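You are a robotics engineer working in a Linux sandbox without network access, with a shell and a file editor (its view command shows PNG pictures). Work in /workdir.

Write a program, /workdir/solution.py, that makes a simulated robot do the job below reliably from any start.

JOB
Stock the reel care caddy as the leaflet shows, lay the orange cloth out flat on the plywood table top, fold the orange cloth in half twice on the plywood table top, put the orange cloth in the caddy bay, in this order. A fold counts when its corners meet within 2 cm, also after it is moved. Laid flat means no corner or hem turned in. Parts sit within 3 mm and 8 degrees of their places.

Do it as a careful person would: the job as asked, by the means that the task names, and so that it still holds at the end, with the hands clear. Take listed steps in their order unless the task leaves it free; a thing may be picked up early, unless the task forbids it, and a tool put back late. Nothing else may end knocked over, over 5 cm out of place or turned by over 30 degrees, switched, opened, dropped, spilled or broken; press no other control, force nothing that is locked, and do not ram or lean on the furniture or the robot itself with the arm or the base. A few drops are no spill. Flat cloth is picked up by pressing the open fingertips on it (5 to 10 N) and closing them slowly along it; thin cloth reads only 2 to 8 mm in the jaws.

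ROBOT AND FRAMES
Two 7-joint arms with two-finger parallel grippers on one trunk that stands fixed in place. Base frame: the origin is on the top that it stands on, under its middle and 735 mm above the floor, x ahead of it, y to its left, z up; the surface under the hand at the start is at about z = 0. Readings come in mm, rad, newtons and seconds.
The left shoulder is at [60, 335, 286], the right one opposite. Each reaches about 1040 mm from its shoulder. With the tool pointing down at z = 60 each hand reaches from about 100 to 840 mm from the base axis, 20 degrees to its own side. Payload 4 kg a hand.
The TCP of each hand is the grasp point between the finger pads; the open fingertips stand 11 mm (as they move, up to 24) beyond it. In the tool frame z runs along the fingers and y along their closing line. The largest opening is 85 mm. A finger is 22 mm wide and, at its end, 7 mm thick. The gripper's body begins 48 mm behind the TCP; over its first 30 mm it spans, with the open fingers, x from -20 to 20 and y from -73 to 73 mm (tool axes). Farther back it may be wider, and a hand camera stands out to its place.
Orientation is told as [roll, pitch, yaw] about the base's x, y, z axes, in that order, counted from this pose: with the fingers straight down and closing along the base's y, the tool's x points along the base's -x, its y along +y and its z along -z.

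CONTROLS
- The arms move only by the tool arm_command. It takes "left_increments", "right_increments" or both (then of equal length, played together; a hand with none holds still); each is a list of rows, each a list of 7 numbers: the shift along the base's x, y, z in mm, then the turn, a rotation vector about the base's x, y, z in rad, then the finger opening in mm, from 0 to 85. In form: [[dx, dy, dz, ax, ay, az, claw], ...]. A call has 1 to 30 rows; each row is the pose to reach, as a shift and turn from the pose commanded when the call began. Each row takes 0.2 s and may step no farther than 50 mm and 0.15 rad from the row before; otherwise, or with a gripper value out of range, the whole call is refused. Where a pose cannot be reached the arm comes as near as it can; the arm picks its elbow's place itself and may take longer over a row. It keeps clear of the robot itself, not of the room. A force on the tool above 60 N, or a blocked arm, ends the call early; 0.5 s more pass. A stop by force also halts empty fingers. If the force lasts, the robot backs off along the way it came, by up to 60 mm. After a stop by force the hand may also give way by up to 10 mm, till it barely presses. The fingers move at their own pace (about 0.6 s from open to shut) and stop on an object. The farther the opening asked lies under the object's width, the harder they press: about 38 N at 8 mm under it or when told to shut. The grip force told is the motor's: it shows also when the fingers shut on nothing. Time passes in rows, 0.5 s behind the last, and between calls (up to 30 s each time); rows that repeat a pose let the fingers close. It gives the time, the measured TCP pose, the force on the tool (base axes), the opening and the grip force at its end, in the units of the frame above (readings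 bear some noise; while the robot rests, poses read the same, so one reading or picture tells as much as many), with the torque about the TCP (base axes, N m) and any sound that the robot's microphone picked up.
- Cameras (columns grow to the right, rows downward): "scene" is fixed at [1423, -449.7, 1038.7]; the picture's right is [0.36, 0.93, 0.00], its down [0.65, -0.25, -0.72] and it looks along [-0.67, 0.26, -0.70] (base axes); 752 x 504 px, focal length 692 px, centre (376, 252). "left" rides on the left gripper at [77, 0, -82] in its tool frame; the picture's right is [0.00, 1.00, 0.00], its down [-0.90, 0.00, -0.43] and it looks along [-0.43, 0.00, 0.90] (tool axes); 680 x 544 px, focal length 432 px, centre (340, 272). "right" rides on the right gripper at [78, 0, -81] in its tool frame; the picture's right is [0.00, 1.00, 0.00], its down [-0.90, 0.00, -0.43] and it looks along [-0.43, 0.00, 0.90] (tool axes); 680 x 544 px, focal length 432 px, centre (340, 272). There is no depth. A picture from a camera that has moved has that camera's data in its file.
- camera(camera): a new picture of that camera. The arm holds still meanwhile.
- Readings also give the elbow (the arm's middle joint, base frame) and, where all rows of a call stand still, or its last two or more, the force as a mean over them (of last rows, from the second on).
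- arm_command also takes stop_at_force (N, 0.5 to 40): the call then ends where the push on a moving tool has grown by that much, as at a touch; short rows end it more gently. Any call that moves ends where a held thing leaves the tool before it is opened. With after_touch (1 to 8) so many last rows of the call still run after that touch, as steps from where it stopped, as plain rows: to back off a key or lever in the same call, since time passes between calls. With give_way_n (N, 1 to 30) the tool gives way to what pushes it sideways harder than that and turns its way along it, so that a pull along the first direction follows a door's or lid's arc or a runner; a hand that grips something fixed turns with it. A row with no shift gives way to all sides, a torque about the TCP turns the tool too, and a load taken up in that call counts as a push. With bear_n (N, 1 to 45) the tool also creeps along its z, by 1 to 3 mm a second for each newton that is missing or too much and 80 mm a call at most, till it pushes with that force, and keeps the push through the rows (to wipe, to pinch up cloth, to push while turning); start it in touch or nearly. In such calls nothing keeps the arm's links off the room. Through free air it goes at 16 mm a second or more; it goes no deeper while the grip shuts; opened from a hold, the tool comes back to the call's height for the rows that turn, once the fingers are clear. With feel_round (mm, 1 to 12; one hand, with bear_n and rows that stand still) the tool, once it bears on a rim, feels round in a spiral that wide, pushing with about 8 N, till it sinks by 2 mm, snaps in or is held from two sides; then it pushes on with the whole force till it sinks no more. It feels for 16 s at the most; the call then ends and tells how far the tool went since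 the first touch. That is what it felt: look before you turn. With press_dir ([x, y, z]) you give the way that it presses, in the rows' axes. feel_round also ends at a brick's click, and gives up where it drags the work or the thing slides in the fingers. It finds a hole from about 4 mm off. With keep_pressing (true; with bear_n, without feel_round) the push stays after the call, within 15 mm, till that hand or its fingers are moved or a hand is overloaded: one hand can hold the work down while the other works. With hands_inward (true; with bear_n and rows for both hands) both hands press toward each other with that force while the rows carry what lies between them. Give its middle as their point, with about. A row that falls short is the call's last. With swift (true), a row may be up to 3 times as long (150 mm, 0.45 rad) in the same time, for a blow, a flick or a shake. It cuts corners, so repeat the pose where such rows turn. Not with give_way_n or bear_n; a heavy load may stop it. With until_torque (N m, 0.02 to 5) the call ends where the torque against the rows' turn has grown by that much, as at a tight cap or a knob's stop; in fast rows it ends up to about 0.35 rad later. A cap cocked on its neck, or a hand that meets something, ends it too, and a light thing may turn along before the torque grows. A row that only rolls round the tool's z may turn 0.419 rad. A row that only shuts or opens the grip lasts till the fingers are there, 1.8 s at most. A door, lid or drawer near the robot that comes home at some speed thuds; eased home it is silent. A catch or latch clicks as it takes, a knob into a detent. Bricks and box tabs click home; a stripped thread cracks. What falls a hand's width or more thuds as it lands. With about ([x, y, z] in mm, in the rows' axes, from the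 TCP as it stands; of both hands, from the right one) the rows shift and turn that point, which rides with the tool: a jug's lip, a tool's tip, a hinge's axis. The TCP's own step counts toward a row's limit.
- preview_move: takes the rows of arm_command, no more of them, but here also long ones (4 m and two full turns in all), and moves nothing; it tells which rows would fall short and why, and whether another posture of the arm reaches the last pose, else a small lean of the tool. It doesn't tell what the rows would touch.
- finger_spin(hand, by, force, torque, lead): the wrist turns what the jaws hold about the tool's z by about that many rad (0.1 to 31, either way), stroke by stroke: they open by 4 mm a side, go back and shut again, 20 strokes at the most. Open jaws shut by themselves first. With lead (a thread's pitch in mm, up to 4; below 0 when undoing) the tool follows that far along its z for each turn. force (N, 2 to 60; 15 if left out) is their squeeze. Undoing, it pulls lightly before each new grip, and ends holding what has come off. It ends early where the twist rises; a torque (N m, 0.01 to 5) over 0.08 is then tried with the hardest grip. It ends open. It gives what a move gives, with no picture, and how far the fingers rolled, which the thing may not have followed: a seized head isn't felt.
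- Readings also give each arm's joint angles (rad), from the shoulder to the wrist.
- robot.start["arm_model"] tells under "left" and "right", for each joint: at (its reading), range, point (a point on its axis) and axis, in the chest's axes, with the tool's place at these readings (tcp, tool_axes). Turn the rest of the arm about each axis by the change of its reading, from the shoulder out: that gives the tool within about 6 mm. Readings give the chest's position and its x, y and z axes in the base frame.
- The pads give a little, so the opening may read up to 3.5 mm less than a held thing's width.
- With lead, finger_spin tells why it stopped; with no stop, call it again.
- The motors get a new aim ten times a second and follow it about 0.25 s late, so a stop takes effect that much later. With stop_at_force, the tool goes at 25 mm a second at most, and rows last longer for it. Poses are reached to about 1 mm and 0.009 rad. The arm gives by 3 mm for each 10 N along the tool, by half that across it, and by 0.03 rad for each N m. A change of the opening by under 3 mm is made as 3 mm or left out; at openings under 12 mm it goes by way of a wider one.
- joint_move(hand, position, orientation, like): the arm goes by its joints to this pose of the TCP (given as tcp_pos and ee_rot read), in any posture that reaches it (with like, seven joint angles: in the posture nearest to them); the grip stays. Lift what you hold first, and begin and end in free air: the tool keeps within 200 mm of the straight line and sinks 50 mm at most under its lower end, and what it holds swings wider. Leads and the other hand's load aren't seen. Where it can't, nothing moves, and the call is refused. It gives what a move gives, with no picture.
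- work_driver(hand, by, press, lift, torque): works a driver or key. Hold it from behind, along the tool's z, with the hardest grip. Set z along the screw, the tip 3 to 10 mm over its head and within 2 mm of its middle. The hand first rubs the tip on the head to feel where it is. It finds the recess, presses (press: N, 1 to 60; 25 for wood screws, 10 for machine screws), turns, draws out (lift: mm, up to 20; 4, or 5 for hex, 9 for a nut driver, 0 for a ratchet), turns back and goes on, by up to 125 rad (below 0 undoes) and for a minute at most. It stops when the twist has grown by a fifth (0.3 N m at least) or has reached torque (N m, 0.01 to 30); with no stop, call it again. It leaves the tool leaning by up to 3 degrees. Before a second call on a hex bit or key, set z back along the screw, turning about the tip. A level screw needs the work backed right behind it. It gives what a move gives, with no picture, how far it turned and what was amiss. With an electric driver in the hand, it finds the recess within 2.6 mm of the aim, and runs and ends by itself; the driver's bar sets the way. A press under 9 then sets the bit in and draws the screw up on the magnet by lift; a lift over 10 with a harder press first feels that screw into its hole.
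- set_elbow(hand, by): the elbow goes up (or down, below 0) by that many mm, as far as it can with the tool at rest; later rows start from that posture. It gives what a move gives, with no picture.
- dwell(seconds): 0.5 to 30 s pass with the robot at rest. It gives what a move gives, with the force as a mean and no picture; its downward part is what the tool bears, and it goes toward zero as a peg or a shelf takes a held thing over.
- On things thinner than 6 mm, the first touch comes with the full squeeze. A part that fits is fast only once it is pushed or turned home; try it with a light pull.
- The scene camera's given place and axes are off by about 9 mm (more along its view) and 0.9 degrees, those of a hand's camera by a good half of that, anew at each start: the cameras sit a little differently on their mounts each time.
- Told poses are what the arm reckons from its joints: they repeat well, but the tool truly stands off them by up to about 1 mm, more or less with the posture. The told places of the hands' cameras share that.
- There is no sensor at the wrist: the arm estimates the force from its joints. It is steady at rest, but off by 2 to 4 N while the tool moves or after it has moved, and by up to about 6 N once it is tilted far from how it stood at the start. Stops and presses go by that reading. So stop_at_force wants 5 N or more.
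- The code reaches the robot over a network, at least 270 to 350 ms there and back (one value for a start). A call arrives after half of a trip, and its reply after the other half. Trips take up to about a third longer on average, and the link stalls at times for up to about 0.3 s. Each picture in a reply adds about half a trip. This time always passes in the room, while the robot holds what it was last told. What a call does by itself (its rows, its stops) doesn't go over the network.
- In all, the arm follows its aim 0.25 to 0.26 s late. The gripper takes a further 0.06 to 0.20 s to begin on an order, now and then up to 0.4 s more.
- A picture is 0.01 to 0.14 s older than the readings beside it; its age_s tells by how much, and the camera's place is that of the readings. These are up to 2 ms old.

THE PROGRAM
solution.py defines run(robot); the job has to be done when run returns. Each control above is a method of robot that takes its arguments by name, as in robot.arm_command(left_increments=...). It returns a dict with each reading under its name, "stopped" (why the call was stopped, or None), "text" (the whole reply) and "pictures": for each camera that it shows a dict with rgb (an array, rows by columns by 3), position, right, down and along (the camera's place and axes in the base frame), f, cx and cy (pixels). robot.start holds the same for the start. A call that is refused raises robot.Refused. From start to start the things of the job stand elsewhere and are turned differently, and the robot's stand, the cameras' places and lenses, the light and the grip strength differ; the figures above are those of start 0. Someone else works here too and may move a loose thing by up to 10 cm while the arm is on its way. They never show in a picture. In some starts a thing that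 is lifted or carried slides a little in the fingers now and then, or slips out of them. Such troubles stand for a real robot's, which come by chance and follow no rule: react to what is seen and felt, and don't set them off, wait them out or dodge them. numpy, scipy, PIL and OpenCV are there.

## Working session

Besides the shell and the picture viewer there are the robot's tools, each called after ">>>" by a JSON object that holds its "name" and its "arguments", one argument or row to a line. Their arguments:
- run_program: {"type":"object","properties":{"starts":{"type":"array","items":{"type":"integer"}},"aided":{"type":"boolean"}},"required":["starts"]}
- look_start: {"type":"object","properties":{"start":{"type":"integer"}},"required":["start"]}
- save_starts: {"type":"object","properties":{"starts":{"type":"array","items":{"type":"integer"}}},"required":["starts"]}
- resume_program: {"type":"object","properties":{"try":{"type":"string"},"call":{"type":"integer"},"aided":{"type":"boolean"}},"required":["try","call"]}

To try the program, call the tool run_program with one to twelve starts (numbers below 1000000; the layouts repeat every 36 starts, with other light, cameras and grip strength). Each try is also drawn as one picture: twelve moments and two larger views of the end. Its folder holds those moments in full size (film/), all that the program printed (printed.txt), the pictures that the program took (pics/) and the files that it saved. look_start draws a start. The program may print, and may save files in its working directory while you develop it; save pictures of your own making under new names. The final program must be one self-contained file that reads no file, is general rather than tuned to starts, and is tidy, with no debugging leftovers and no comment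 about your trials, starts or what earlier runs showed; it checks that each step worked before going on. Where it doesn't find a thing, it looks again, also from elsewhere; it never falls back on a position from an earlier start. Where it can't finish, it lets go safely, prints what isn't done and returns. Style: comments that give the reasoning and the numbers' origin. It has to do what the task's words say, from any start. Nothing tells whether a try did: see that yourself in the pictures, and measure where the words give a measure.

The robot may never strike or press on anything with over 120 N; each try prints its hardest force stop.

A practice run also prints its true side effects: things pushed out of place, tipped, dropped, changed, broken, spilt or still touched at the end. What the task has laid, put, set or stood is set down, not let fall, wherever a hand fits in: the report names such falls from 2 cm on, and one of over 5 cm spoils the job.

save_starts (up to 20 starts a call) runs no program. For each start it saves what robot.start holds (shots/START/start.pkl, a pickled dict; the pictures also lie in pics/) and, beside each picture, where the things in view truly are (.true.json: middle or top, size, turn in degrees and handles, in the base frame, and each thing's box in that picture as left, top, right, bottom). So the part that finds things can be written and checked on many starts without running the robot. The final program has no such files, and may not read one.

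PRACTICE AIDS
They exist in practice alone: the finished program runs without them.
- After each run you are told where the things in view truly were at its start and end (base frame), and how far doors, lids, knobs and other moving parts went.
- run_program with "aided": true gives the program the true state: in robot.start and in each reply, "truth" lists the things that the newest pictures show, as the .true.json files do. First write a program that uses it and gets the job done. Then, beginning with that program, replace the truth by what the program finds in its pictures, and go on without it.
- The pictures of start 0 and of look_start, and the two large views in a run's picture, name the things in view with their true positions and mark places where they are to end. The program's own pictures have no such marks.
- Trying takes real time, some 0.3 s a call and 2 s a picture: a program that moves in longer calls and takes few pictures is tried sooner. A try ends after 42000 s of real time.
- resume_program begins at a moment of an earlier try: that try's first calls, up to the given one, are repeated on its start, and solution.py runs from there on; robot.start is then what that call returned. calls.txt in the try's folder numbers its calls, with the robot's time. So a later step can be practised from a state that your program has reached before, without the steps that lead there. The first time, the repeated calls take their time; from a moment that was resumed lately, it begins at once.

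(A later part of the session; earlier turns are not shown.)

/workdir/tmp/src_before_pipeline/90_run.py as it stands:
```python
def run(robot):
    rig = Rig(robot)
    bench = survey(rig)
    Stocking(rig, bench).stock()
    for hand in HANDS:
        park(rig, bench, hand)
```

```bash
cd /workdir; cat src/77_edge.py src/80_handling.py
```

```text
# -------------------------------------------- planning to take folded cloth by its faces

# A pinch from above shifts folded layers against each other by 10 mm and more. So folded cloth
# is slid till a hem juts over the table's edge, and is taken there between the flat pads.
# Its four corners are listed counterclockwise, beginning with the two of that hem.
JUT = 15.5              # even limp cloth stands out this far; from 20 mm on it may hang down
PRESS_BACK = 70.0       # the fingertips slide it from there: more cloth before them would buckle

# A hand on a hem: how far its fingers are turned off square, and the side that its camera is on.
Clamp = namedtuple("Clamp", "hand yaw side")


def axis_of(quad):
    """The way from the hem into the cloth."""
    return unit(at(quad[2] + quad[3] - quad[0] - quad[1], 0))


def length_of(quad):
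    return dist(quad[:2].mean(0), quad[2:].mean(0))


def hem_first(quad, axis):
    return max(each_hem(quad), key=lambda rolled: axis_of(rolled) @ axis)


def slide_ways(quad, target):
    """(cost, points, headings) of curves for the pressed spot. Cloth that is pulled near one end
    swings in behind like a trailer; what it must be turned beyond that may wrinkle it."""
    axes = axis_of(quad), axis_of(target)
    start, end = (at(q[:2].mean(0), 0) + axis * PRESS_BACK for q, axis in zip((quad, target), axes))
    length, span, angle = length_of(quad), dist(start, end), heading(axes[0])
    arm, limp = length / 2 - PRESS_BACK, 2 * (length / SIDE) ** 3
    swing = arm / (arm ** 2 + (length ** 2 + dist(*quad[:2]) ** 2) / 12)   # rad for each mm aside
    t = np.linspace(0, 1, 3 + int(max(span / 16, abs(wrap(heading(axes[1]) - angle)) / 0.08)))[:, None]
    for lead, tail in itertools.product((0, 0.35, 0.7), repeat=2):
        points = ((1 - t) ** 3 * start + 3 * (1 - t) ** 2 * t * (start - axes[0] * lead * span)
                  + 3 * (1 - t) * t ** 2 * (end + axes[1] * tail * span) + t ** 3 * end)
        angles, cost = [angle], 0.0
        for x, y, _ in np.diff(points, axis=0):
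            c, s = np.cos(angles[-1]), np.sin(angles[-1])
            angles.append(angles[-1] - swing * (c * y - s * x))
            cost += np.hypot(x, y) / 500 + limp * max(c * x + s * y, 0) / 60   # pushing wrinkles it too
        forced = wrap(heading(axes[1]) - angles[-1])
        for first, last in ((0, 1), (0, 0.55), (0.3, 0.7)):
            yield (cost + abs(forced) * (limp + 0.05 / (last - first)), points,
                   angles + forced * np.clip((t[:, 0] - first) / (last - first), 0, 1))


def free_slides(bench, jobs):
    """Of all ways for these (cost, quad, target), those that keep clear: (cost, target, stations)."""
    for cost, quad, target, points, angles in cheapest(
            (cost + extra, quad, target, points, angles) for cost, quad, target in jobs
            for extra, points, angles in slide_ways(quad, target)):
        border = from_base([*points[0, :2], angles[0]], border_of(quad, 8))
        swept = np.array([to_base([*p[:2], angle], border) for p, angle in zip(points, angles)])
        room, jut = bench.sliding_room(swept).min(1), bench.overhang(swept).max(1)
        if room.min() > min(room[0] - 3, 5) and jut.max() < max(jut[0], JUT) + 18:
            yield cost, target, list(zip(points, angles))


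def pressing(bench, hand, stations, turned):
    """Poses with both fingertips on the cloth at each station, or None."""
    poses = []
    for point, angle in stations:
        way = toward(angle + turned)
        way *= np.sign(way @ outward(hand, point))
        lean = least_lean(hand, at(point, 30), way)
        poses.append(touching(at(point, 2), angle + turned, way * min(lean, 1), 70))
        if lean > 0.75 or not workable(bench, {hand: poses[-1]}):
            return None
    return poses


def slide_plan(bench, jobs):
    """(hand, poses, target) for the best of these (cost, quad, target), or None."""
    for _, target, stations in itertools.islice(free_slides(bench, jobs), 40):
        plans = []
        for hand, turned in itertools.product(HANDS, np.radians(np.arange(0, 360, 30))):
            poses = pressing(bench, hand, stations, turned)
            if poses:
                plans.append((max(np.hypot(*pose[4:6]) + 0.05 * twist(hand, pose) ** 2 for pose in poses)
                              + 0.1 * abs(np.sin(turned)), hand, poses))
        if plans:
            return *cheapest(plans)[0][1:], target
    return None


def clamping(clamp, tip, axis, path, opening=0.0):
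    """Poses for each (along the axis, up, degrees) of the path, with the fingertips that far from
    the tip, and the fingers pitched down by that much about the hem."""
    z = turn(clamp.yaw) @ axis
    x = np.cross(z, UP) * clamp.side
    poses = []
    for along, up, degrees in path:
        R = cv2.Rodrigues(np.cross(UP, axis) * np.radians(degrees))[0] @ np.column_stack([x, np.cross(z, x), z])
        poses.append(pose_of(tip + axis * along + UP * up - 24 * R[:, 2], R, opening))
    return poses


def taking(clamp, tip, axis):
    """From above, round the hem and onto it; 12 degrees keep the lower finger off the table."""
    return clamping(clamp, tip, axis, ((-40, 130, 60), (-45, 60, 25), (-35, 2, 12), (0, 2, 12)), 50)


def folding_over(bench, clamp, tip, axis, depth, length, _):
    """(cost, poses that lay the held hem on the far one, poses that let go). The arch is so low
    that the cloth hangs slack, and what lies on the table stays there."""
    end = length - 2 * depth
    return [(0, clamping(clamp, tip, axis, (
        (8, 25, 45), (30, 52, 80), (70, 75, 90), (130, 85, 90), (190, 75, 90), (end - 40, 52, 92),
        (end - 18, 26, 108), (end - 3, 13, 130))), clamping(clamp, tip + axis * end, axis, (
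            (-1, 14, 130), (-1, 14, 130), (35, 14, 130), (45, 80, 110)), 12))]


def into_bay(bench, clamp, tip, axis, depth, length, aside):
    """The same for hanging the cloth and laying it along the bay. It lands 20 mm inside one wall
    and is dragged 40 mm, which pulls it straight. Close to its shoulder the hand must slant."""
    caddy, hang = bench.frame(), length - depth
    for (steep, pitch), way in itertools.product(((90, 55), (90, 68), (70, 55), (55, 55), (45, 50)), (-1, 1)):
        trail = toward(caddy[2]) * way
        middle = to_base(caddy, at(BAY_MIDDLE, BAY_Z)) + np.cross(trail, UP) * aside
        end = middle + trail * (BAY_HALF[0] - 60 - hang)
        near = middle + trail * np.clip((tip - middle) @ trail, -110, 110)   # round the arm's foot
        lift = clamping(clamp, tip, axis, ((8, 30, 45), (35, 90, 80), (70, hang + 70, 90)))
        over = clamping(clamp, near, unit(axis + trail), ((0, hang + 62, max(steep, 70)),))
        bend = (90 - steep) / 3   # from slanting fingers it hangs that far before them
        down = clamping(clamp, end, trail, (
            (hang + 50 - bend, hang + 55, steep), (hang + 48 - bend, hang + 15, steep),
            (hang + 10 - bend, hang - 25, steep), (70, 65, steep - (steep - pitch) / 7),
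            (25, 28, (steep + pitch) / 2), (0, 11, pitch)))
        leave = clamping(clamp, end, trail, ((-1, 12, pitch), (-1, 12, pitch), (-28, 18, pitch + 7),
                                             (-32, 90, min(steep, 75))), 16)
        yield (pitch - steep + 35) / 60 + 0.03 * twist(clamp.hand, down[0]) ** 2, lift + over + down, leave


def clamp_plan(bench, quad, aside, then):
    """(cost, hand, poses to take the hem, to lay it, to let go) or None. The hand takes it that
    far to the right of its middle; then is folding_over or into_bay."""
    axis, hem, plans = axis_of(quad), at(quad[:2].mean(0), 0), []
    for yaw, hand, side in itertools.product(np.radians([0, -7, 7, -14, 14, -21, 21, -28, 28, -35, 35]), HANDS, (-1, 1)):
        if 3 * yaw ** 2 > least_cost(plans, np.inf):
            break
        # The pad is 22 mm wide; its nearer corner stays 2.5 mm off the table.
        clamp, tip = Clamp(hand, yaw, side), hem + np.cross(axis, UP) * aside
        depth = (bench.overhang(tip) - 2.5 - 11 * abs(np.sin(yaw))) / (axis @ bench.edge[1])
        take = taking(clamp, tip + axis * depth, axis)
        if all(can_take(hand, pose) for pose in take):
            for cost, lay, leave in then(bench, clamp, tip + axis * depth, axis, depth, length_of(quad), aside):
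                knots = unwound(hand, take + lay + leave)
                # Bench.clearance takes the bay as filled to the brim.
                if all(workable(bench, {hand: changed(pose, z=max(pose[2], 70))}, 4)
                       for pose in [*knots, *(knots[1:] + knots[:-1]) / 2]):
                    plans.append((cost + 3 * yaw ** 2 + 0.03 * twist(hand, take[-1]) ** 2
                                  + 4 * max(wrist_bend(hand, take[-2]) - 1.75, 0), hand, take, lay, leave))
                    break
    return cheapest(plans)[0] if plans else None


def edge_places(bench, length, then):
    """(cost, quad) of places at the edge where cloth of that length can be taken, and 20 mm to
    either side of which it can too."""
    middle, inward = bench.edge
    quads = [rectangle(middle + np.cross(inward, UP) * along - inward * JUT, inward, length, SIDE / 2)
             for along in np.arange(-700, 701, 20)]
    costs = np.array([(bench.sliding_room(border_of(quad, 10)).min() > -10
                       and clamp_plan(bench, quad, 0, then) or [np.inf])[0] for quad in quads])
    return [(cost, quad) for cost, quad in zip(maximum_filter1d(costs, 3), quads) if cost < np.inf]


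def at_the_edge(bench, places, jut):
    """The places, moved to where the edge was last seen."""
    inward = bench.edge[1]
    hems = [(cost, at(quad[:2].mean(0), 0), length_of(quad)) for cost, quad in places]
    return [(cost, rectangle(hem + inward * (bench.overhang(hem) - jut), inward, length, SIDE / 2))
            for cost, hem, length in hems]


# ------------------------------------------------------------------ handling the cloth

class Handling:
    """The looks and moves that all work on the cloth is made of."""

    def __init__(self, rig, bench):
        self.rig, self.bench = rig, bench
        self.spot = None      # where the cloth was last seen or laid
        self.held = None      # the lane that it was last laid in, while it still lies there

    def alone(self, hand, goal):
        """One hand goes to the goal, the other out of its way."""
        return travel_both(self.rig, self.bench, {hand: goal, other(hand): parking(other(hand))})

    def view_of(self, spot, height, short=0.2):
        """(hand, view) of the spot from that height, or from the next that is clear; or None."""
        hand = nearer_hand(spot)
        for height in range(height, 601, 40):
            pose = overlook(hand, spot, height, short)
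            if pose is not None and self.bench.clearance(hand, pose) > 15 and self.alone(hand, pose):
                view = self.rig.look(hand)
                self.bench.find_edge(hand, view)
                return hand, view
        return None

    def look(self, height=560):
        """Look down on the cloth till a picture shows all of it; search the table if need be."""
        spots = [to_base(self.bench.frame(), (u, v, 0)) for u, v in
                 ((380, 0), (380, -250), (380, 250), (0, -250), (-380, 0))]
        for spot in [self.spot] * (self.spot is not None) + spots:
            outline = None
            for aim in ((height, 0.2), (600, 0.22), (600, 0.08)):
                seen = self.view_of(spot, *aim)
                outline = seen and see_cloth(self.bench, *seen, spot) or outline
                if outline is None and aim[0] == 600:
                    break
                if outline is not None:
                    spot = self.spot = outline.centre
                    if outline.whole:
                        break
            if outline is not None:
                return outline
            height = 600
        raise Trouble("the cloth wasn't found")

    def holding(self, hand):
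        return self.rig.opening[hand] == 0 and self.rig.width(hand) > 1.1

    def touch_down(self, poses):
        """Bring the fingertips to 5 mm over these poses; False if they can't get there."""
        hover = {hand: reaching(hand, changed(pose, by=70 * UP)) for hand, pose in poses.items()}
        if not travel_both(self.rig, self.bench, {hand: hover.get(hand, parking(hand)) for hand in HANDS}):
            return False
        for up, step in ((22, 45), (5, 8)):
            self.rig.move({hand: [changed(pose, by=up * UP)] for hand, pose in poses.items()}, step)
        return True

    def bear(self, changes, force, steps):
        """Press the fingertips on the table while each hand goes to its (opening, shift)."""
        ways = {}
        for hand, (opening, shift) in changes.items():
            here = self.rig.pose(hand)
            ways[hand] = [here] * 7    # the push takes over a second to build up
            for share in np.minimum(np.arange(1, steps + 3) / steps, 1):
                pose = changed(here, opening=here[6] + (opening - here[6]) * share, by=shift * share)
                ways[hand].append(changed(pose, by=UP * (tip_drop(pose) - tip_drop(here))))
        self.rig.move(ways, bear_n=force, press_dir=[0, 0, -1])

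    def pinch(self, poses, kind=Hold):
        """Press the open fingertips on the cloth and close them slowly; gives the hold or None."""
        rig = self.rig
        if not self.touch_down(poses):
            return None
        # The cloth between two hands can't stretch: the inner fingertips stay where they are.
        self.bear({hand: (0, way * PINCH / 2) for hand, way in toward_each_other(poses).items()}, 8, 5)
        hold = kind({hand: rig.pose(hand) for hand in poses})
        rig.move({hand: [changed(rig.pose(hand), by=12 * UP)] for hand in poses})
        if all(map(self.holding, poses)):
            return hold
        self.smooth_out(poses)
        return None

    def withdraw(self, hands, opening, away=np.zeros(3)):
        rig = self.rig
        rig.move({hand: [changed(rig.pose(hand), opening=opening)] * 2
                  + [reaching(hand, changed(rig.pose(hand), opening=opening, by=by))
                     for by in (away + 15 * UP, away + 100 * UP)] for hand in hands}, 25)

    def smooth_out(self, hands):
        """Undo the pinches: the fingertips press on the cloth as they open, and pull it flat."""
        rig, opening = self.rig, PINCH + 8
        rig.move({hand: [changed(rig.pose(hand), by=-8 * UP)] for hand in hands}, 8)
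        ways = toward_each_other({hand: rig.pose(hand) for hand in hands})
        self.bear({hand: (opening, -way * opening / 2) for hand, way in ways.items()}, 5, 6)
        self.withdraw(hands, opening)

    def follow(self, ways, step):
        """Carry the cloth along each hand's poses. Where it slips out of a hand the call ends;
        then go on, so that the other hand still lays it down."""
        hand, first = next(iter(ways)), 0
        for _ in range(3):
            stopped = self.rig.move({hand: way[first:] for hand, way in ways.items()}, step)
            if "left the tool" not in (stopped or ""):
                break
            spans = [dist(pose[:3], self.rig.pose(hand)[:3]) for pose in ways[hand][first:]]
            first += min(np.argmin(spans) + 1, len(spans) - 1)

    def carry(self, hold, places, step=22.0):
        """Move the hold through these places."""
        stations = [hold.poses(*place) for place in places]
        self.follow({hand: [poses[hand] for poses in stations] for hand in hold.hands}, step)
        hold.middle, hold.heading, _ = places[-1]

    def slide(self, jobs):
        """Slide the cloth for the best of these (cost, quad, target), with two fingertips pressed
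        on it; gives that target and the angle turned, or None."""
        rig, plan = self.rig, slide_plan(self.bench, jobs)
        if plan is None or not self.touch_down({plan[0]: plan[1][0]}):
            return None
        hand, poses, target = plan
        for first in range(0, len(poses) - 1, 12):   # so many fit in one call
            here = rig.pose(hand)
            way = [changed(pose, by=UP * (here[2] - poses[first][2])) for pose in poses[first + 1:first + 13]]
            rig.go(hand, *[here] * 5, *way, step=30, bear_n=5, press_dir=[0, 0, -1])
        rig.go(hand, *(reaching(hand, changed(rig.pose(hand), by=up * UP)) for up in (25, 70)))
        self.spot, self.held = target.mean(0), None
        return target, poses[-1][3] - poses[0][3]
```

```bash
cd /workdir; cat src/82_spread.py src/85_fold.py src/90_run.py; cat dev/x8.py dev/hook.py dev/build.sh
```

```text
# ----------------------------------------------------------------- spreading the cloth

PATIENCE = 2400.0       # seconds after which no new attempt is begun


class Spreading(Handling):
    """Lays the cloth out flat, where it can be taken up for the first fold."""

    def __init__(self, rig, bench):
        super().__init__(rig, bench)
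        self.flipped = False  # whether the last spread has turned it over
        self.chance = np.random.default_rng(0)   # so that a choice that fails isn't repeated

        def next_pinch(hems):
            return least_cost([pair for hem in hems for pair in hem_pinches(bench, hem)], 5)

        # Turning it over leaves the held hem doubled, so it must be taken by the opposite one next.
        self.lanes = {False: Lanes(bench, SPREAD, lambda quad: next_pinch(each_hem(quad)) / 2),
                      True: Lanes(bench, SPREAD, lambda quad: next_pinch(each_hem(quad)[2:3]))}

    def stretch(self, hold):
        """Move the hands apart till the cloth between them is taut."""
        rig, along, widest = self.rig, toward(hold.heading), 1.3 * SIDE
        for _ in range(8):
            hold.span = widest
            rig.move({hand: [pose] for hand, pose in hold.poses(hold.middle, hold.heading, 0).items()},
                     22, stop_at_force=6)
            hold.span = dist(*(fingertip(rig.pose(hand)) for hand in HANDS))
            pull = (rig.force("left") - rig.force("right")) @ along / 2
            if pull > 2.5 or hold.span > widest - 5 or not all(map(self.holding, HANDS)):
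                break
        hold.span -= 4 + 2 * max(pull, 0)   # the arms give by about 1 mm a newton each

    def lay(self, hold, way, lane):
        """Follow the way that Hold.way_to gave, or its end; its last five places are the lane."""
        self.carry(hold, way[:-4])
        self.rig.wait(0.5)   # till it hangs still
        self.carry(hold, way[-4:-2] if self.flipped else way[-4:], 18)
        self.spot, self.held = laid_quad(lane, SPREAD).mean(0), lane

    def staleness(self, a, b):
        """What speaks against these tips because the cloth has just hung from them."""
        if self.held is None:
            return 0
        near = sum((tip.point - self.held.middle) @ self.held.trail < 70 for tip in (a, b))
        return 0.8 * near if self.flipped else 0.4 * (near == 2)

    def spread_plans(self, outline, flip):
        """Ways to hang the cloth from two tips, best first: neighbouring true corners are best.
        It is to be laid with its other face up if flip."""
        pairs, plans = [], []
        for a, b in itertools.combinations(outline.corners(), 2):
            apart = dist(a.point, b.point) / SIDE
            merit = a.score + b.score + 0.7 * min(apart, 1) - 8 * max(apart - 1.03, 0)
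            pairs += [(self.chance.normal(0, 0.07) + self.staleness(a, b) - merit, a, b)] * (apart > 0.4)
        for flaw, a, b in cheapest(pairs):
            if flaw + 0.15 > least_cost(plans, np.inf):
                break
            ends = [corner_spots(outline, a, b.point, PINCH_INSET), corner_spots(outline, b, a.point, PINCH_INSET)]
            for cost, poses in pinch_pairs(self.bench, ends, 2):
                hold = Hold(poses)
                hold.span, body = max(hold.span - PINCH, 200), (outline.centre - hold.middle) / 80

                def over(lane):
                    return np.clip(hold.turns_over(body, lane), -1, 1)

                extra, lane, way = self.lanes[flip].best(hold, lambda lane: 8 * abs(over(lane) - (2 * flip - 1)))
                if lane:
                    plans.append((flaw + 0.1 * cost + 0.05 * extra, poses, lane, way, over(lane) > 0.5))
        return cheapest(plans)

    def spread(self, outline, flip):
        """Hang the cloth from two pinches, stretch it and lay it down."""
        plans = self.spread_plans(outline, flip)
        if not plans:
            self.drag(outline)
            return
        _, poses, lane, way, flipped = plans[0]
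        hold = self.pinch(poses)
        if hold is None:
            return
        easiest = min(range(2, len(way) - 4), key=lambda k: max(
            dist(way[k][0], shoulder) for shoulder in SHOULDER.values()))
        self.carry(hold, way[:easiest + 1])
        if all(map(self.holding, HANDS)):
            self.stretch(hold)
        self.flipped = flipped
        self.lay(hold, way[easiest:], lane)
        if flipped:
            self.let_slip(hold, lane)
        else:
            self.smooth_out(HANDS)

    def let_slip(self, hold, lane):
        """Let go of a hem that is bent back over the cloth, so that it falls forward."""
        rig, variant = self.rig, self.chance.integers(2) ^ int(self.rig.read["clock"]) % 2
        print("NOTE slip", variant)
        stations = [hold.poses(lane.middle + lane.trail * back + UP * up, hold.heading, 0)
                    for back, up in (((30, 45), (30, 45), (30, 45), (15, 60), (15, 110)) if variant else
                                     ((45, 30), (35, 26), (20, 20), (-10, 14), (-10, 90)))]
        rig.move({hand: [changed(poses[hand], opening=opening) for poses, opening in zip(stations, (0, 24, 24, 24, 24))]
                  for hand in HANDS}, 12)

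    def drag(self, outline):
        """With one hand, hang the cloth from a tip and lay it where both arms reach it."""
        options = [(cost - 3 * corner.score, hand, pose) for corner in outline.corners() for hand in HANDS
                   for cost, pose in pinch_poses(self.bench, hand, corner_spots(
                       outline, corner, outline.centre, 15))[:2]]
        for _, hand, pose in cheapest(options, 8):
            _, lane, way = self.lanes[False].best(Hold({hand: pose}))
            if lane:
                hold, self.flipped = self.pinch({hand: pose}), False
                if hold:
                    self.lay(hold, way, lane)
                    self.withdraw([hand], PINCH)
                return
        raise Trouble("the cloth lies where no hand can pinch it")

    def sweep(self, corner, inward, shortfall):
        """Brush a corner that stands up outward with the shut fingertips, and press it flat."""
        rig, options = self.rig, []
        ends = [corner + inward * (2 * shortfall + 30), corner + inward * 9]
        for hand, turned, far, tilt in itertools.product(HANDS, (0, -1, 1), np.arange(0, 1, 0.1), (0, 0.3)):
            lean = outward(hand, corner) * far - inward * tilt
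            poses = [touching(at(p, 0), heading(outward(hand, corner)) + turned, lean, 0) for p in ends]
            if all(workable(self.bench, {hand: changed(pose, by=UP * up)}, 8)
                   for pose in poses for up in (0, 40)):
                options.append((far + tilt + 0.1 * abs(turned), hand, poses))
        for _, hand, (first, last) in cheapest(options, 1):
            if self.alone(hand, changed(first, by=40 * UP)):
                rig.go(hand, changed(first, by=6 * UP), changed(last, by=4 * UP), step=12)
                self.bear({hand: (0, -4 * inward)}, 5, 1)
                rig.go(hand, changed(rig.pose(hand), by=40 * UP))

    def tidy(self, outline):
        """Brush out the corners that are turned in, while that helps; gives the outline then."""
        earlier = np.inf
        while True:
            faults = outline.turned_in()
            total = sum(shortfall + 10 for *_, shortfall in faults or [])
            if not 0 < total < earlier - 6:
                return outline
            for fault in faults:
                self.sweep(*fault)
            outline, earlier = self.look(), total

    def flatten(self, anew):
        """Spread the cloth till it lies flat, at least once if anew; gives its outline then."""
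        misses = 0
        while self.rig.read["clock"] < PATIENCE:
            outline = self.look() if anew else self.tidy(self.look())
            if outline.is_flat() and not anew:
                return outline
            # What brushing doesn't turn out is tucked under. A large tuck may fall open as it
            # hangs; a small one keeps its crease, and must be brought to the top.
            faults = outline.turned_in()
            small = bool(faults) and min(shortfall for *_, shortfall in faults) < 22
            misses = 0 if self.flipped else misses + (outline.area > 0.83 * SIDE ** 2)
            self.spread(outline, not self.flipped and (small or misses > 2))
            anew = False
        raise Trouble("the cloth doesn't come to lie flat")


# ------------------------------------------------------- folding and stowing the cloth

def well_folded(outline, length):
    """Layers that lie apart make the outline larger than the folded cloth, or askew."""
    return np.abs(outline.excess(length, SIDE / 2)).max() < 24


class Folding(Spreading):
    """Folds the flat cloth twice and lays it in the bay."""

    def __init__(self, rig, bench):
        super().__init__(rig, bench)
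        self.loose = None     # from the folded cloth's middle toward its loose corners
        for u in (200, 0, 400, -200):
            if bench.edge is None:
                self.view_of(to_base(bench.frame(), (u, -300, 0)), 440)
        if bench.edge is None:
            raise Trouble("the table's edge wasn't found")
        self.places = {folding_over: edge_places(bench, SIDE, folding_over)}
        self.fold_lanes = Lanes(bench, FOLD, lambda quad: least_cost(itertools.islice(free_slides(bench, [
            (cost, end, place) for end in each_hem(quad)[1::2]
            for cost, place in self.places[folding_over][::2]]), 1), 15))

    def first_fold(self, outline):
        """Lift the cloth by its middle line, so that its halves hang face to face, and lay it
        down so. Gives the outline of the folded cloth, or None."""
        bench, rig = self.bench, self.rig
        for _ in range(4):
            quad = outline.quad()
            plan = fold_plan(bench, self.fold_lanes, quad)
            if plan:
                break
            if not self.slide([(cost, *hems) for cost, place in fold_places(bench, self.fold_lanes, quad)
                               for hems in zip(each_hem(quad), each_hem(place))]):
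                break
            outline = self.look()
            if not outline.is_flat():
                break
        hold = plan and self.pinch(plan[0], RidgeHold)
        if not hold:
            return None
        _, lane, way = plan
        # A corner that curls the wrong way may be tucked under at first; the drag bends it back.
        for rise in (way[:-4], way[-2:-6:-1]):
            self.carry(hold, rise, 25)
            rig.wait(0.5)   # till it hangs still
            self.carry(hold, way[-4:], 18)
        self.withdraw(HANDS, 14, -32 * lane.trail)
        self.spot, self.held = laid_quad(lane, FOLD).mean(0), lane
        self.loose, self.flipped = lane.trail, False
        outline = self.look(400)
        return outline if well_folded(outline, SIDE) else None

    def to_the_edge(self, quads, then, jut):
        """Slide the cloth till the first hem of one of these quads juts over the table's edge.
        Gives its quad then and the plan to take it there, or None."""
        bench, length = self.bench, length_of(quads[0])
        for _ in range(5):
            slid = self.slide([(cost, quad, target) for quad in quads
                               for cost, target in at_the_edge(bench, self.places[then], jut)])
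            if slid is None:
                break
            self.loose = turn(slid[1]) @ self.loose
            quad = hem_first(self.look(360).quad(), axis_of(slid[0]))
            axis = axis_of(quad)
            quad[:2] -= axis * max(length - length_of(quad) - 3, 0)   # what hangs down doesn't show
            quads = [quad]
            if abs(bench.overhang(quad[:2]).mean() - jut) < 3 and axis @ bench.edge[1] > np.cos(0.12):
                # The loose corners stray least if the hand is a little nearer to them.
                plan = clamp_plan(bench, quad, 13 * np.sign(np.cross(axis, UP) @ self.loose), then)
                if plan:
                    return quad, *plan[1:]
        return None

    def by_the_faces(self, quads, then, thickness):
        """Take a hem between the pads at the table's edge and lay it as then plans it. All its
        layers are held if the jaws read that thickness. True if that was done."""
        rig = self.rig
        for jut in (JUT, JUT + 7):
            plan = self.to_the_edge(quads, then, jut)
            if plan is None or not self.alone(plan[1], plan[2][0]):
                break
            quad, hand, take, lay, leave = plan
            rig.go(hand, *take[1:-1])
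            if rig.go(hand, take[-1], stop_at_force=10):   # the reckoned force jumps at times
                rig.go(hand, take[-1], stop_at_force=10)
            rig.go(hand, *(changed(rig.pose(hand), opening=opening) for opening in (34, 20, 0, 0)))
            if rig.width(hand) > thickness:
                self.follow({hand: lay[:-5]}, 18)
                rig.wait(0.5)   # till it hangs still
                self.follow({hand: lay[-5:]}, 13)
                rig.go(hand, *leave, step=10)
                return True
            rig.go(hand, take[-1], *take[::-1], step=25)
            quads = [hem_first(self.look(360).quad(), axis_of(quad))]
        return False

    def second_fold(self, outline):
        """Lay one end of the strip on the other. Gives the outline of the folded cloth, or None."""
        end = hem_first(outline.quad(), np.cross(UP, self.loose))
        if not self.by_the_faces([end, np.roll(end, 2, 0)], folding_over, 1.8):
            return None
        self.spot = self.spot + self.bench.edge[1] * SIDE / 4
        outline = self.look(320)
        return outline if well_folded(outline, SIDE / 2) else None

    def stow(self, outline):
        """Carry the cloth by the side where all four layers end, and lay it in the bay."""
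        bench, quad = self.bench, hem_first(outline.quad(), -self.loose)
        self.loose = self.loose + bench.edge[1]
        seen = self.view_of(to_base(bench.frame(), (0, 40, 0)), 360)
        if seen:
            bench.follow_caddy(*seen, 0.24)   # the containers hide much of the rack now
        self.places[into_bay] = edge_places(bench, SIDE / 2, into_bay)
        if not self.by_the_faces([quad], into_bay, 3.8):
            return False
        self.spot = to_base(bench.frame(), at(BAY_MIDDLE, 0))
        outline = self.look(320)
        local = from_base(bench.frame(), outline.border)[:, :2] - BAY_MIDDLE
        return (np.abs(local) < BAY_HALF + 6).all() and well_folded(outline, SIDE / 2)


# ----------------------------------------------------------------------------- the job

STEPS = ["stocking the caddy", "laying the cloth flat", "its first fold", "its second fold",
         "putting it in the bay"]


def put_cloth_away(rig, bench, steps):
    """Spread, fold and stow the cloth; a step that fails its check is begun again from flat."""
    bench.map_room()
    cloth = Folding(rig, bench)
    for attempt in itertools.count():
        steps[:] = STEPS[1:]
        done = cloth.flatten(attempt % 3 == 2)   # it may lie flat where it can't be folded
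        for step in (cloth.first_fold, cloth.second_fold, cloth.stow):
            del steps[0]
            done = step(done)
            if not done:
                break
        else:
            steps.clear()
            return


def let_go_safely(rig):
    """Lower whatever is still held till it rests, and open the fingers."""
    for hand in HANDS:
        pose = rig.pose(hand)
        if rig.read[hand + "_grip_force"] > 8 and rig.width(hand) > 1.1:
            rig.feel_down(hand, changed(pose, z=tip_drop(pose) + 4), 6)
            rig.go(hand, changed(rig.pose(hand), opening=min(rig.width(hand) + 20, WIDE)))


def run(robot):
    rig, steps = Rig(robot), list(STEPS)
    try:
        bench = survey(rig)
        Stocking(rig, bench).stock()
        put_cloth_away(rig, bench, steps)
        travel_both(rig, bench, {hand: parking(hand) for hand in HANDS})
    except Exception as trouble:   # whatever it was, the hands must end empty and clear
        print(f"Not done: {', '.join(steps)} ({trouble})")
        let_go_safely(rig)
        unwind_both(rig)
import json
def ev(kind, **k):
    print('EV', json.dumps(dict(kind=kind, n=PROXY.n, t=round(RIG.read['clock']), **k), default=lambda x: np.round(x, 2).tolist()))
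def cloth_now():
    t = PROXY.truth.get('orange cloth') or {}
    return dict(own=t.get('own_corners'), open=t.get('lies_open'), top=t.get('top_z'))
class TimeUp(BaseException): pass
LIMIT = 900
def wrapm(owner, name, after, before=None):
    f = owner[name] if isinstance(owner, dict) else getattr(owner, name)
    def g(*a, **k):
        if before: before(*a, **k)
        r = f(*a, **k)
        try: after(r, *a, **k)
        except Exception: traceback.print_exc(file=sys.stdout)
        return r
    owner.__setitem__(name, g) if isinstance(owner, dict) else setattr(owner, name, g)
def in_time(*a, **k):
    if RIG.read['clock'] > LIMIT: raise TimeUp()
_ri = Rig.__init__
def _rinit(self, robot):
    global RIG
    RIG = self; _ri(self, robot)
Rig.__init__ = _rinit
wrapm(Handling, 'look', lambda ol, *a, **k: ev('look', area=ol.area / SIDE ** 2, whole=bool(ol.whole), quad=ol.quad()[:, :2], **cloth_now()))
def _plans(r, self, outline, flip):
    if r: c, poses, lane, way, over = r[0]; print("NOTE spread", round(c, 2), [(fingertip(q)[:2].round(), round(np.degrees(wrap(q[3] - Hold(poses).heading - np.pi / 2, np.pi)))) for q in poses.values()], lane, "over %.1f" % over)
wrapm(Spreading, 'spread_plans', _plans, in_time)
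wrapm(Spreading, 'drag', lambda r, *a: print('NOTE drag'))
wrapm(Spreading, 'stretch', lambda r, s, hold: print('NOTE stretch', round(hold.span)))
wrapm(Spreading, 'sweep', lambda r, s, p, lack: print("NOTE sweep", p[:2].round(), lack[:2].round()))
wrapm(Spreading, 'tidy', lambda r, *a: ev('tidied', says=bool(r), **cloth_now()))
wrapm(Handling, 'pinch', lambda r, s, poses, *a: print('NOTE pinch', bool(r), [round(RIG.width(h), 1) for h in poses], [q.round(2).tolist() for q in poses.values()]))
wrapm(Handling, 'slide', lambda r, *a: print('NOTE slid', r and (r[0][:, :2].round().tolist(), round(r[1], 2))))
wrapm(Folding, 'landed_hem', lambda r, s, lane, w: ev('landed', hem=r, lane=[*lane.middle[:2], heading(lane.trail)], w=[RIG.width(h) for h in HANDS], **cloth_now()))
wrapm(Folding, 'to_the_edge', lambda r, s, *a: print('NOTE edge', r and (s.bench.overhang(r[0][:2]), r[1], r[2][-1], r[3][-1]), s.bench.edge))
wrapm(Folding, 'by_the_faces', lambda r, *a: print('NOTE faces', r))
wrapm(globals(), 'well_folded', lambda r, ol, L: ev('folded', ok=bool(r), L=L, excess=ol.excess(L, SIDE / 2), area=ol.area / SIDE ** 2, **cloth_now()))
wrapm(Folding, 'first_fold', lambda r, *a: ev('fold1', ok=bool(r)))
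wrapm(Folding, 'second_fold', lambda r, *a: ev('fold2', ok=bool(r)))
wrapm(Folding, 'stow', lambda r, *a: ev('stowed', ok=bool(r), **cloth_now()))
wrapm(Bench, 'follow_caddy', lambda r, *a: print('follow_caddy', r))
def dev_run(robot):
    rig, steps = Rig(robot), list(STEPS); bench = survey(rig); ev('surveyed')
    try: Stocking(rig, bench).stock(); ev('stocked')
    except Exception: traceback.print_exc(file=sys.stdout); ev('stockfail'); let_go_safely(rig)
    save_state(rig, bench)
    try: put_cloth_away(rig, bench, steps); ev('done')
    except TimeUp: ev('timeup')
    finally: save_state(rig, bench, 'state_end.pkl')
    travel_both(rig, bench, {hand: parking(hand) for hand in HANDS})


# ======================= dev harness
import sys, os, time, pickle, traceback
np.set_printoptions(precision=2, suppress=True, linewidth=200)
class _Proxy:
    def __init__(s, robot):
        s.r, s.start, s.Refused, s.n, s.np, s.t0 = robot, robot.start, robot.Refused, 0, 0, time.time(); s.truth = {}
        s.keep(robot.start)
    def keep(s, rep):
        for t in rep.get('truth') or []: s.truth[t['name']] = t
    def __getattr__(s, name):
        f = getattr(s.r, name)
        def call(**kw):
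            s.n += 1
            try: rep = f(**kw)
            except s.Refused as e:
                print('  #REFUSED', name, e); s.n -= 1; raise
            s.keep(rep)
            if name == 'camera':
                cam = kw['camera']; s.last = rep['pictures'][cam]; pic = dict(s.last); s.np += 1
                pic['truth'] = rep.get('truth'); pic['cam'] = cam; pic['read'] = {k: v for k, v in rep.items() if k not in ('pictures', 'truth')}
                pic['rgb'] = cv2.imencode('.jpg', np.ascontiguousarray(pic['rgb']), [1, 97, cv2.IMWRITE_JPEG_SAMPLING_FACTOR, 0x111111])[1]
                pickle.dump(pic, open('c%03d.pkl' % s.n, 'wb')); print('  #%d picture %s' % (s.n, cam))
            elif name != 'preview_move':
                hands = [h for h in HANDS if h + '_increments' in kw or kw.get('hand') == h] or []
                opts = {k: v for k, v in kw.items() if 'increments' not in k and k not in ('hand', 'position', 'orientation', 'like')}
                o = '  #%d %.0fs/%.0fr %s %s' % (s.n, rep.get('clock', 0), time.time() - s.t0, name if name != 'arm_command' else '', opts or '')
                for h in hands:
                    o += ' | %s %s F%s w%.1f g%.0f q3,5,6,7 %s ez%d' % (h[0], np.round(rep[h + '_tcp_pos'], 1), np.round(rep[h + '_force']).astype(int), rep[h + '_gripper_width'], rep[h + '_grip_force'], np.round(np.array(rep[h + '_joint angles'])[[2, 4, 5, 6]], 1), rep[h + '_elbow'][2])
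                if rep.get('stopped'): o += ' STOP: ' + rep['stopped'][:110]
                for l in rep.get('text', '').split('\n'):
                    if any(w in l.lower() for w in ('sound', 'heard', 'thud', 'short', 'felt', 'note')): o += ' TXT: ' + l[:160]
                print(o)
            return rep
        return call
_run = run
def run(robot):
    global PROXY
    out = sys.stdout; sys.stdout = open('log.txt', 'w', buffering=1); PROXY = _Proxy(robot)
    try: (dev_run if 'dev_run' in globals() else _run)(PROXY)
    except Exception:
        traceback.print_exc(file=sys.stdout); print(traceback.format_exc()[-300:], file=out)
    sys.stdout = out
def save_state(rig, bench, name='state.pkl'):
    pickle.dump(dict(mount=rig.mount, bench=vars(bench)), open(name, 'wb'))
def load_state(rig, path):
    d = pickle.load(open(path, 'rb')); rig.mount = d['mount']; bench = Bench(); vars(bench).update(d['bench']); return bench
_survey = survey
def survey(rig):
    bench = _survey(rig); save_state(rig, bench)
    print('survey', bench.caddy, bench.leaflet, rig.mount)
    return bench
def _show(x):
    if isinstance(x, Sighting): return 'S(%s %s %.2f)' % (np.round(x.foot, 1), np.round(x.axis, 2), x.score)
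    if isinstance(x, Part): return x.name
    if isinstance(x, (float, np.floating)): return '%.2f' % x
    if isinstance(x, (tuple, list)): return '(' + ', '.join(map(_show, x[:6])) + ')'
    if isinstance(x, np.ndarray): return str(np.round(x, 2)) if x.size < 13 else 'arr'
    if isinstance(x, (str, int, bool, np.bool_, type(None))): return str(x)
    return '.'
def trace(owner, name, args=True):
    f = owner[name] if isinstance(owner, dict) else getattr(owner, name)
    def g(*a, **k):
        t = time.process_time(); r = f(*a, **k)
        print('%s(%s) -> %s [%.1fs]' % (name, ', '.join(x for x in map(_show, a) if x not in ('.', 'arr')) if args else '', _show(r), time.process_time() - t)); return r
    owner.__setitem__(name, g) if isinstance(owner, dict) else setattr(owner, name, g)
for _n in ('find_in_grip', 'fit_freely', 'find_standing', 'find_lying', 'in_its_hole'): trace(globals(), _n)
for _n in ('take', 'insert', 'stand_at'): trace(Stocking, _n)
_fr = fit_rack
def fit_rack(view, pose, free_height=False):
    r = _fr(view, pose, free_height); print('fit_rack %.2f' % r[0], np.round((r[1] - pose) * [1, 1, 100], 2)); return r
#!/bin/bash
# build.sh [dev experiment file]: without 'final', the dev harness is appended
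cd /workdir
if [ "$1" == final ]; then cat src/*.py > solution.py; else cat src/*.py dev/hook.py $@ > solution.py; fi
python3 -c "import solution" && rm -rf __pycache__ && wc -l solution.py
```

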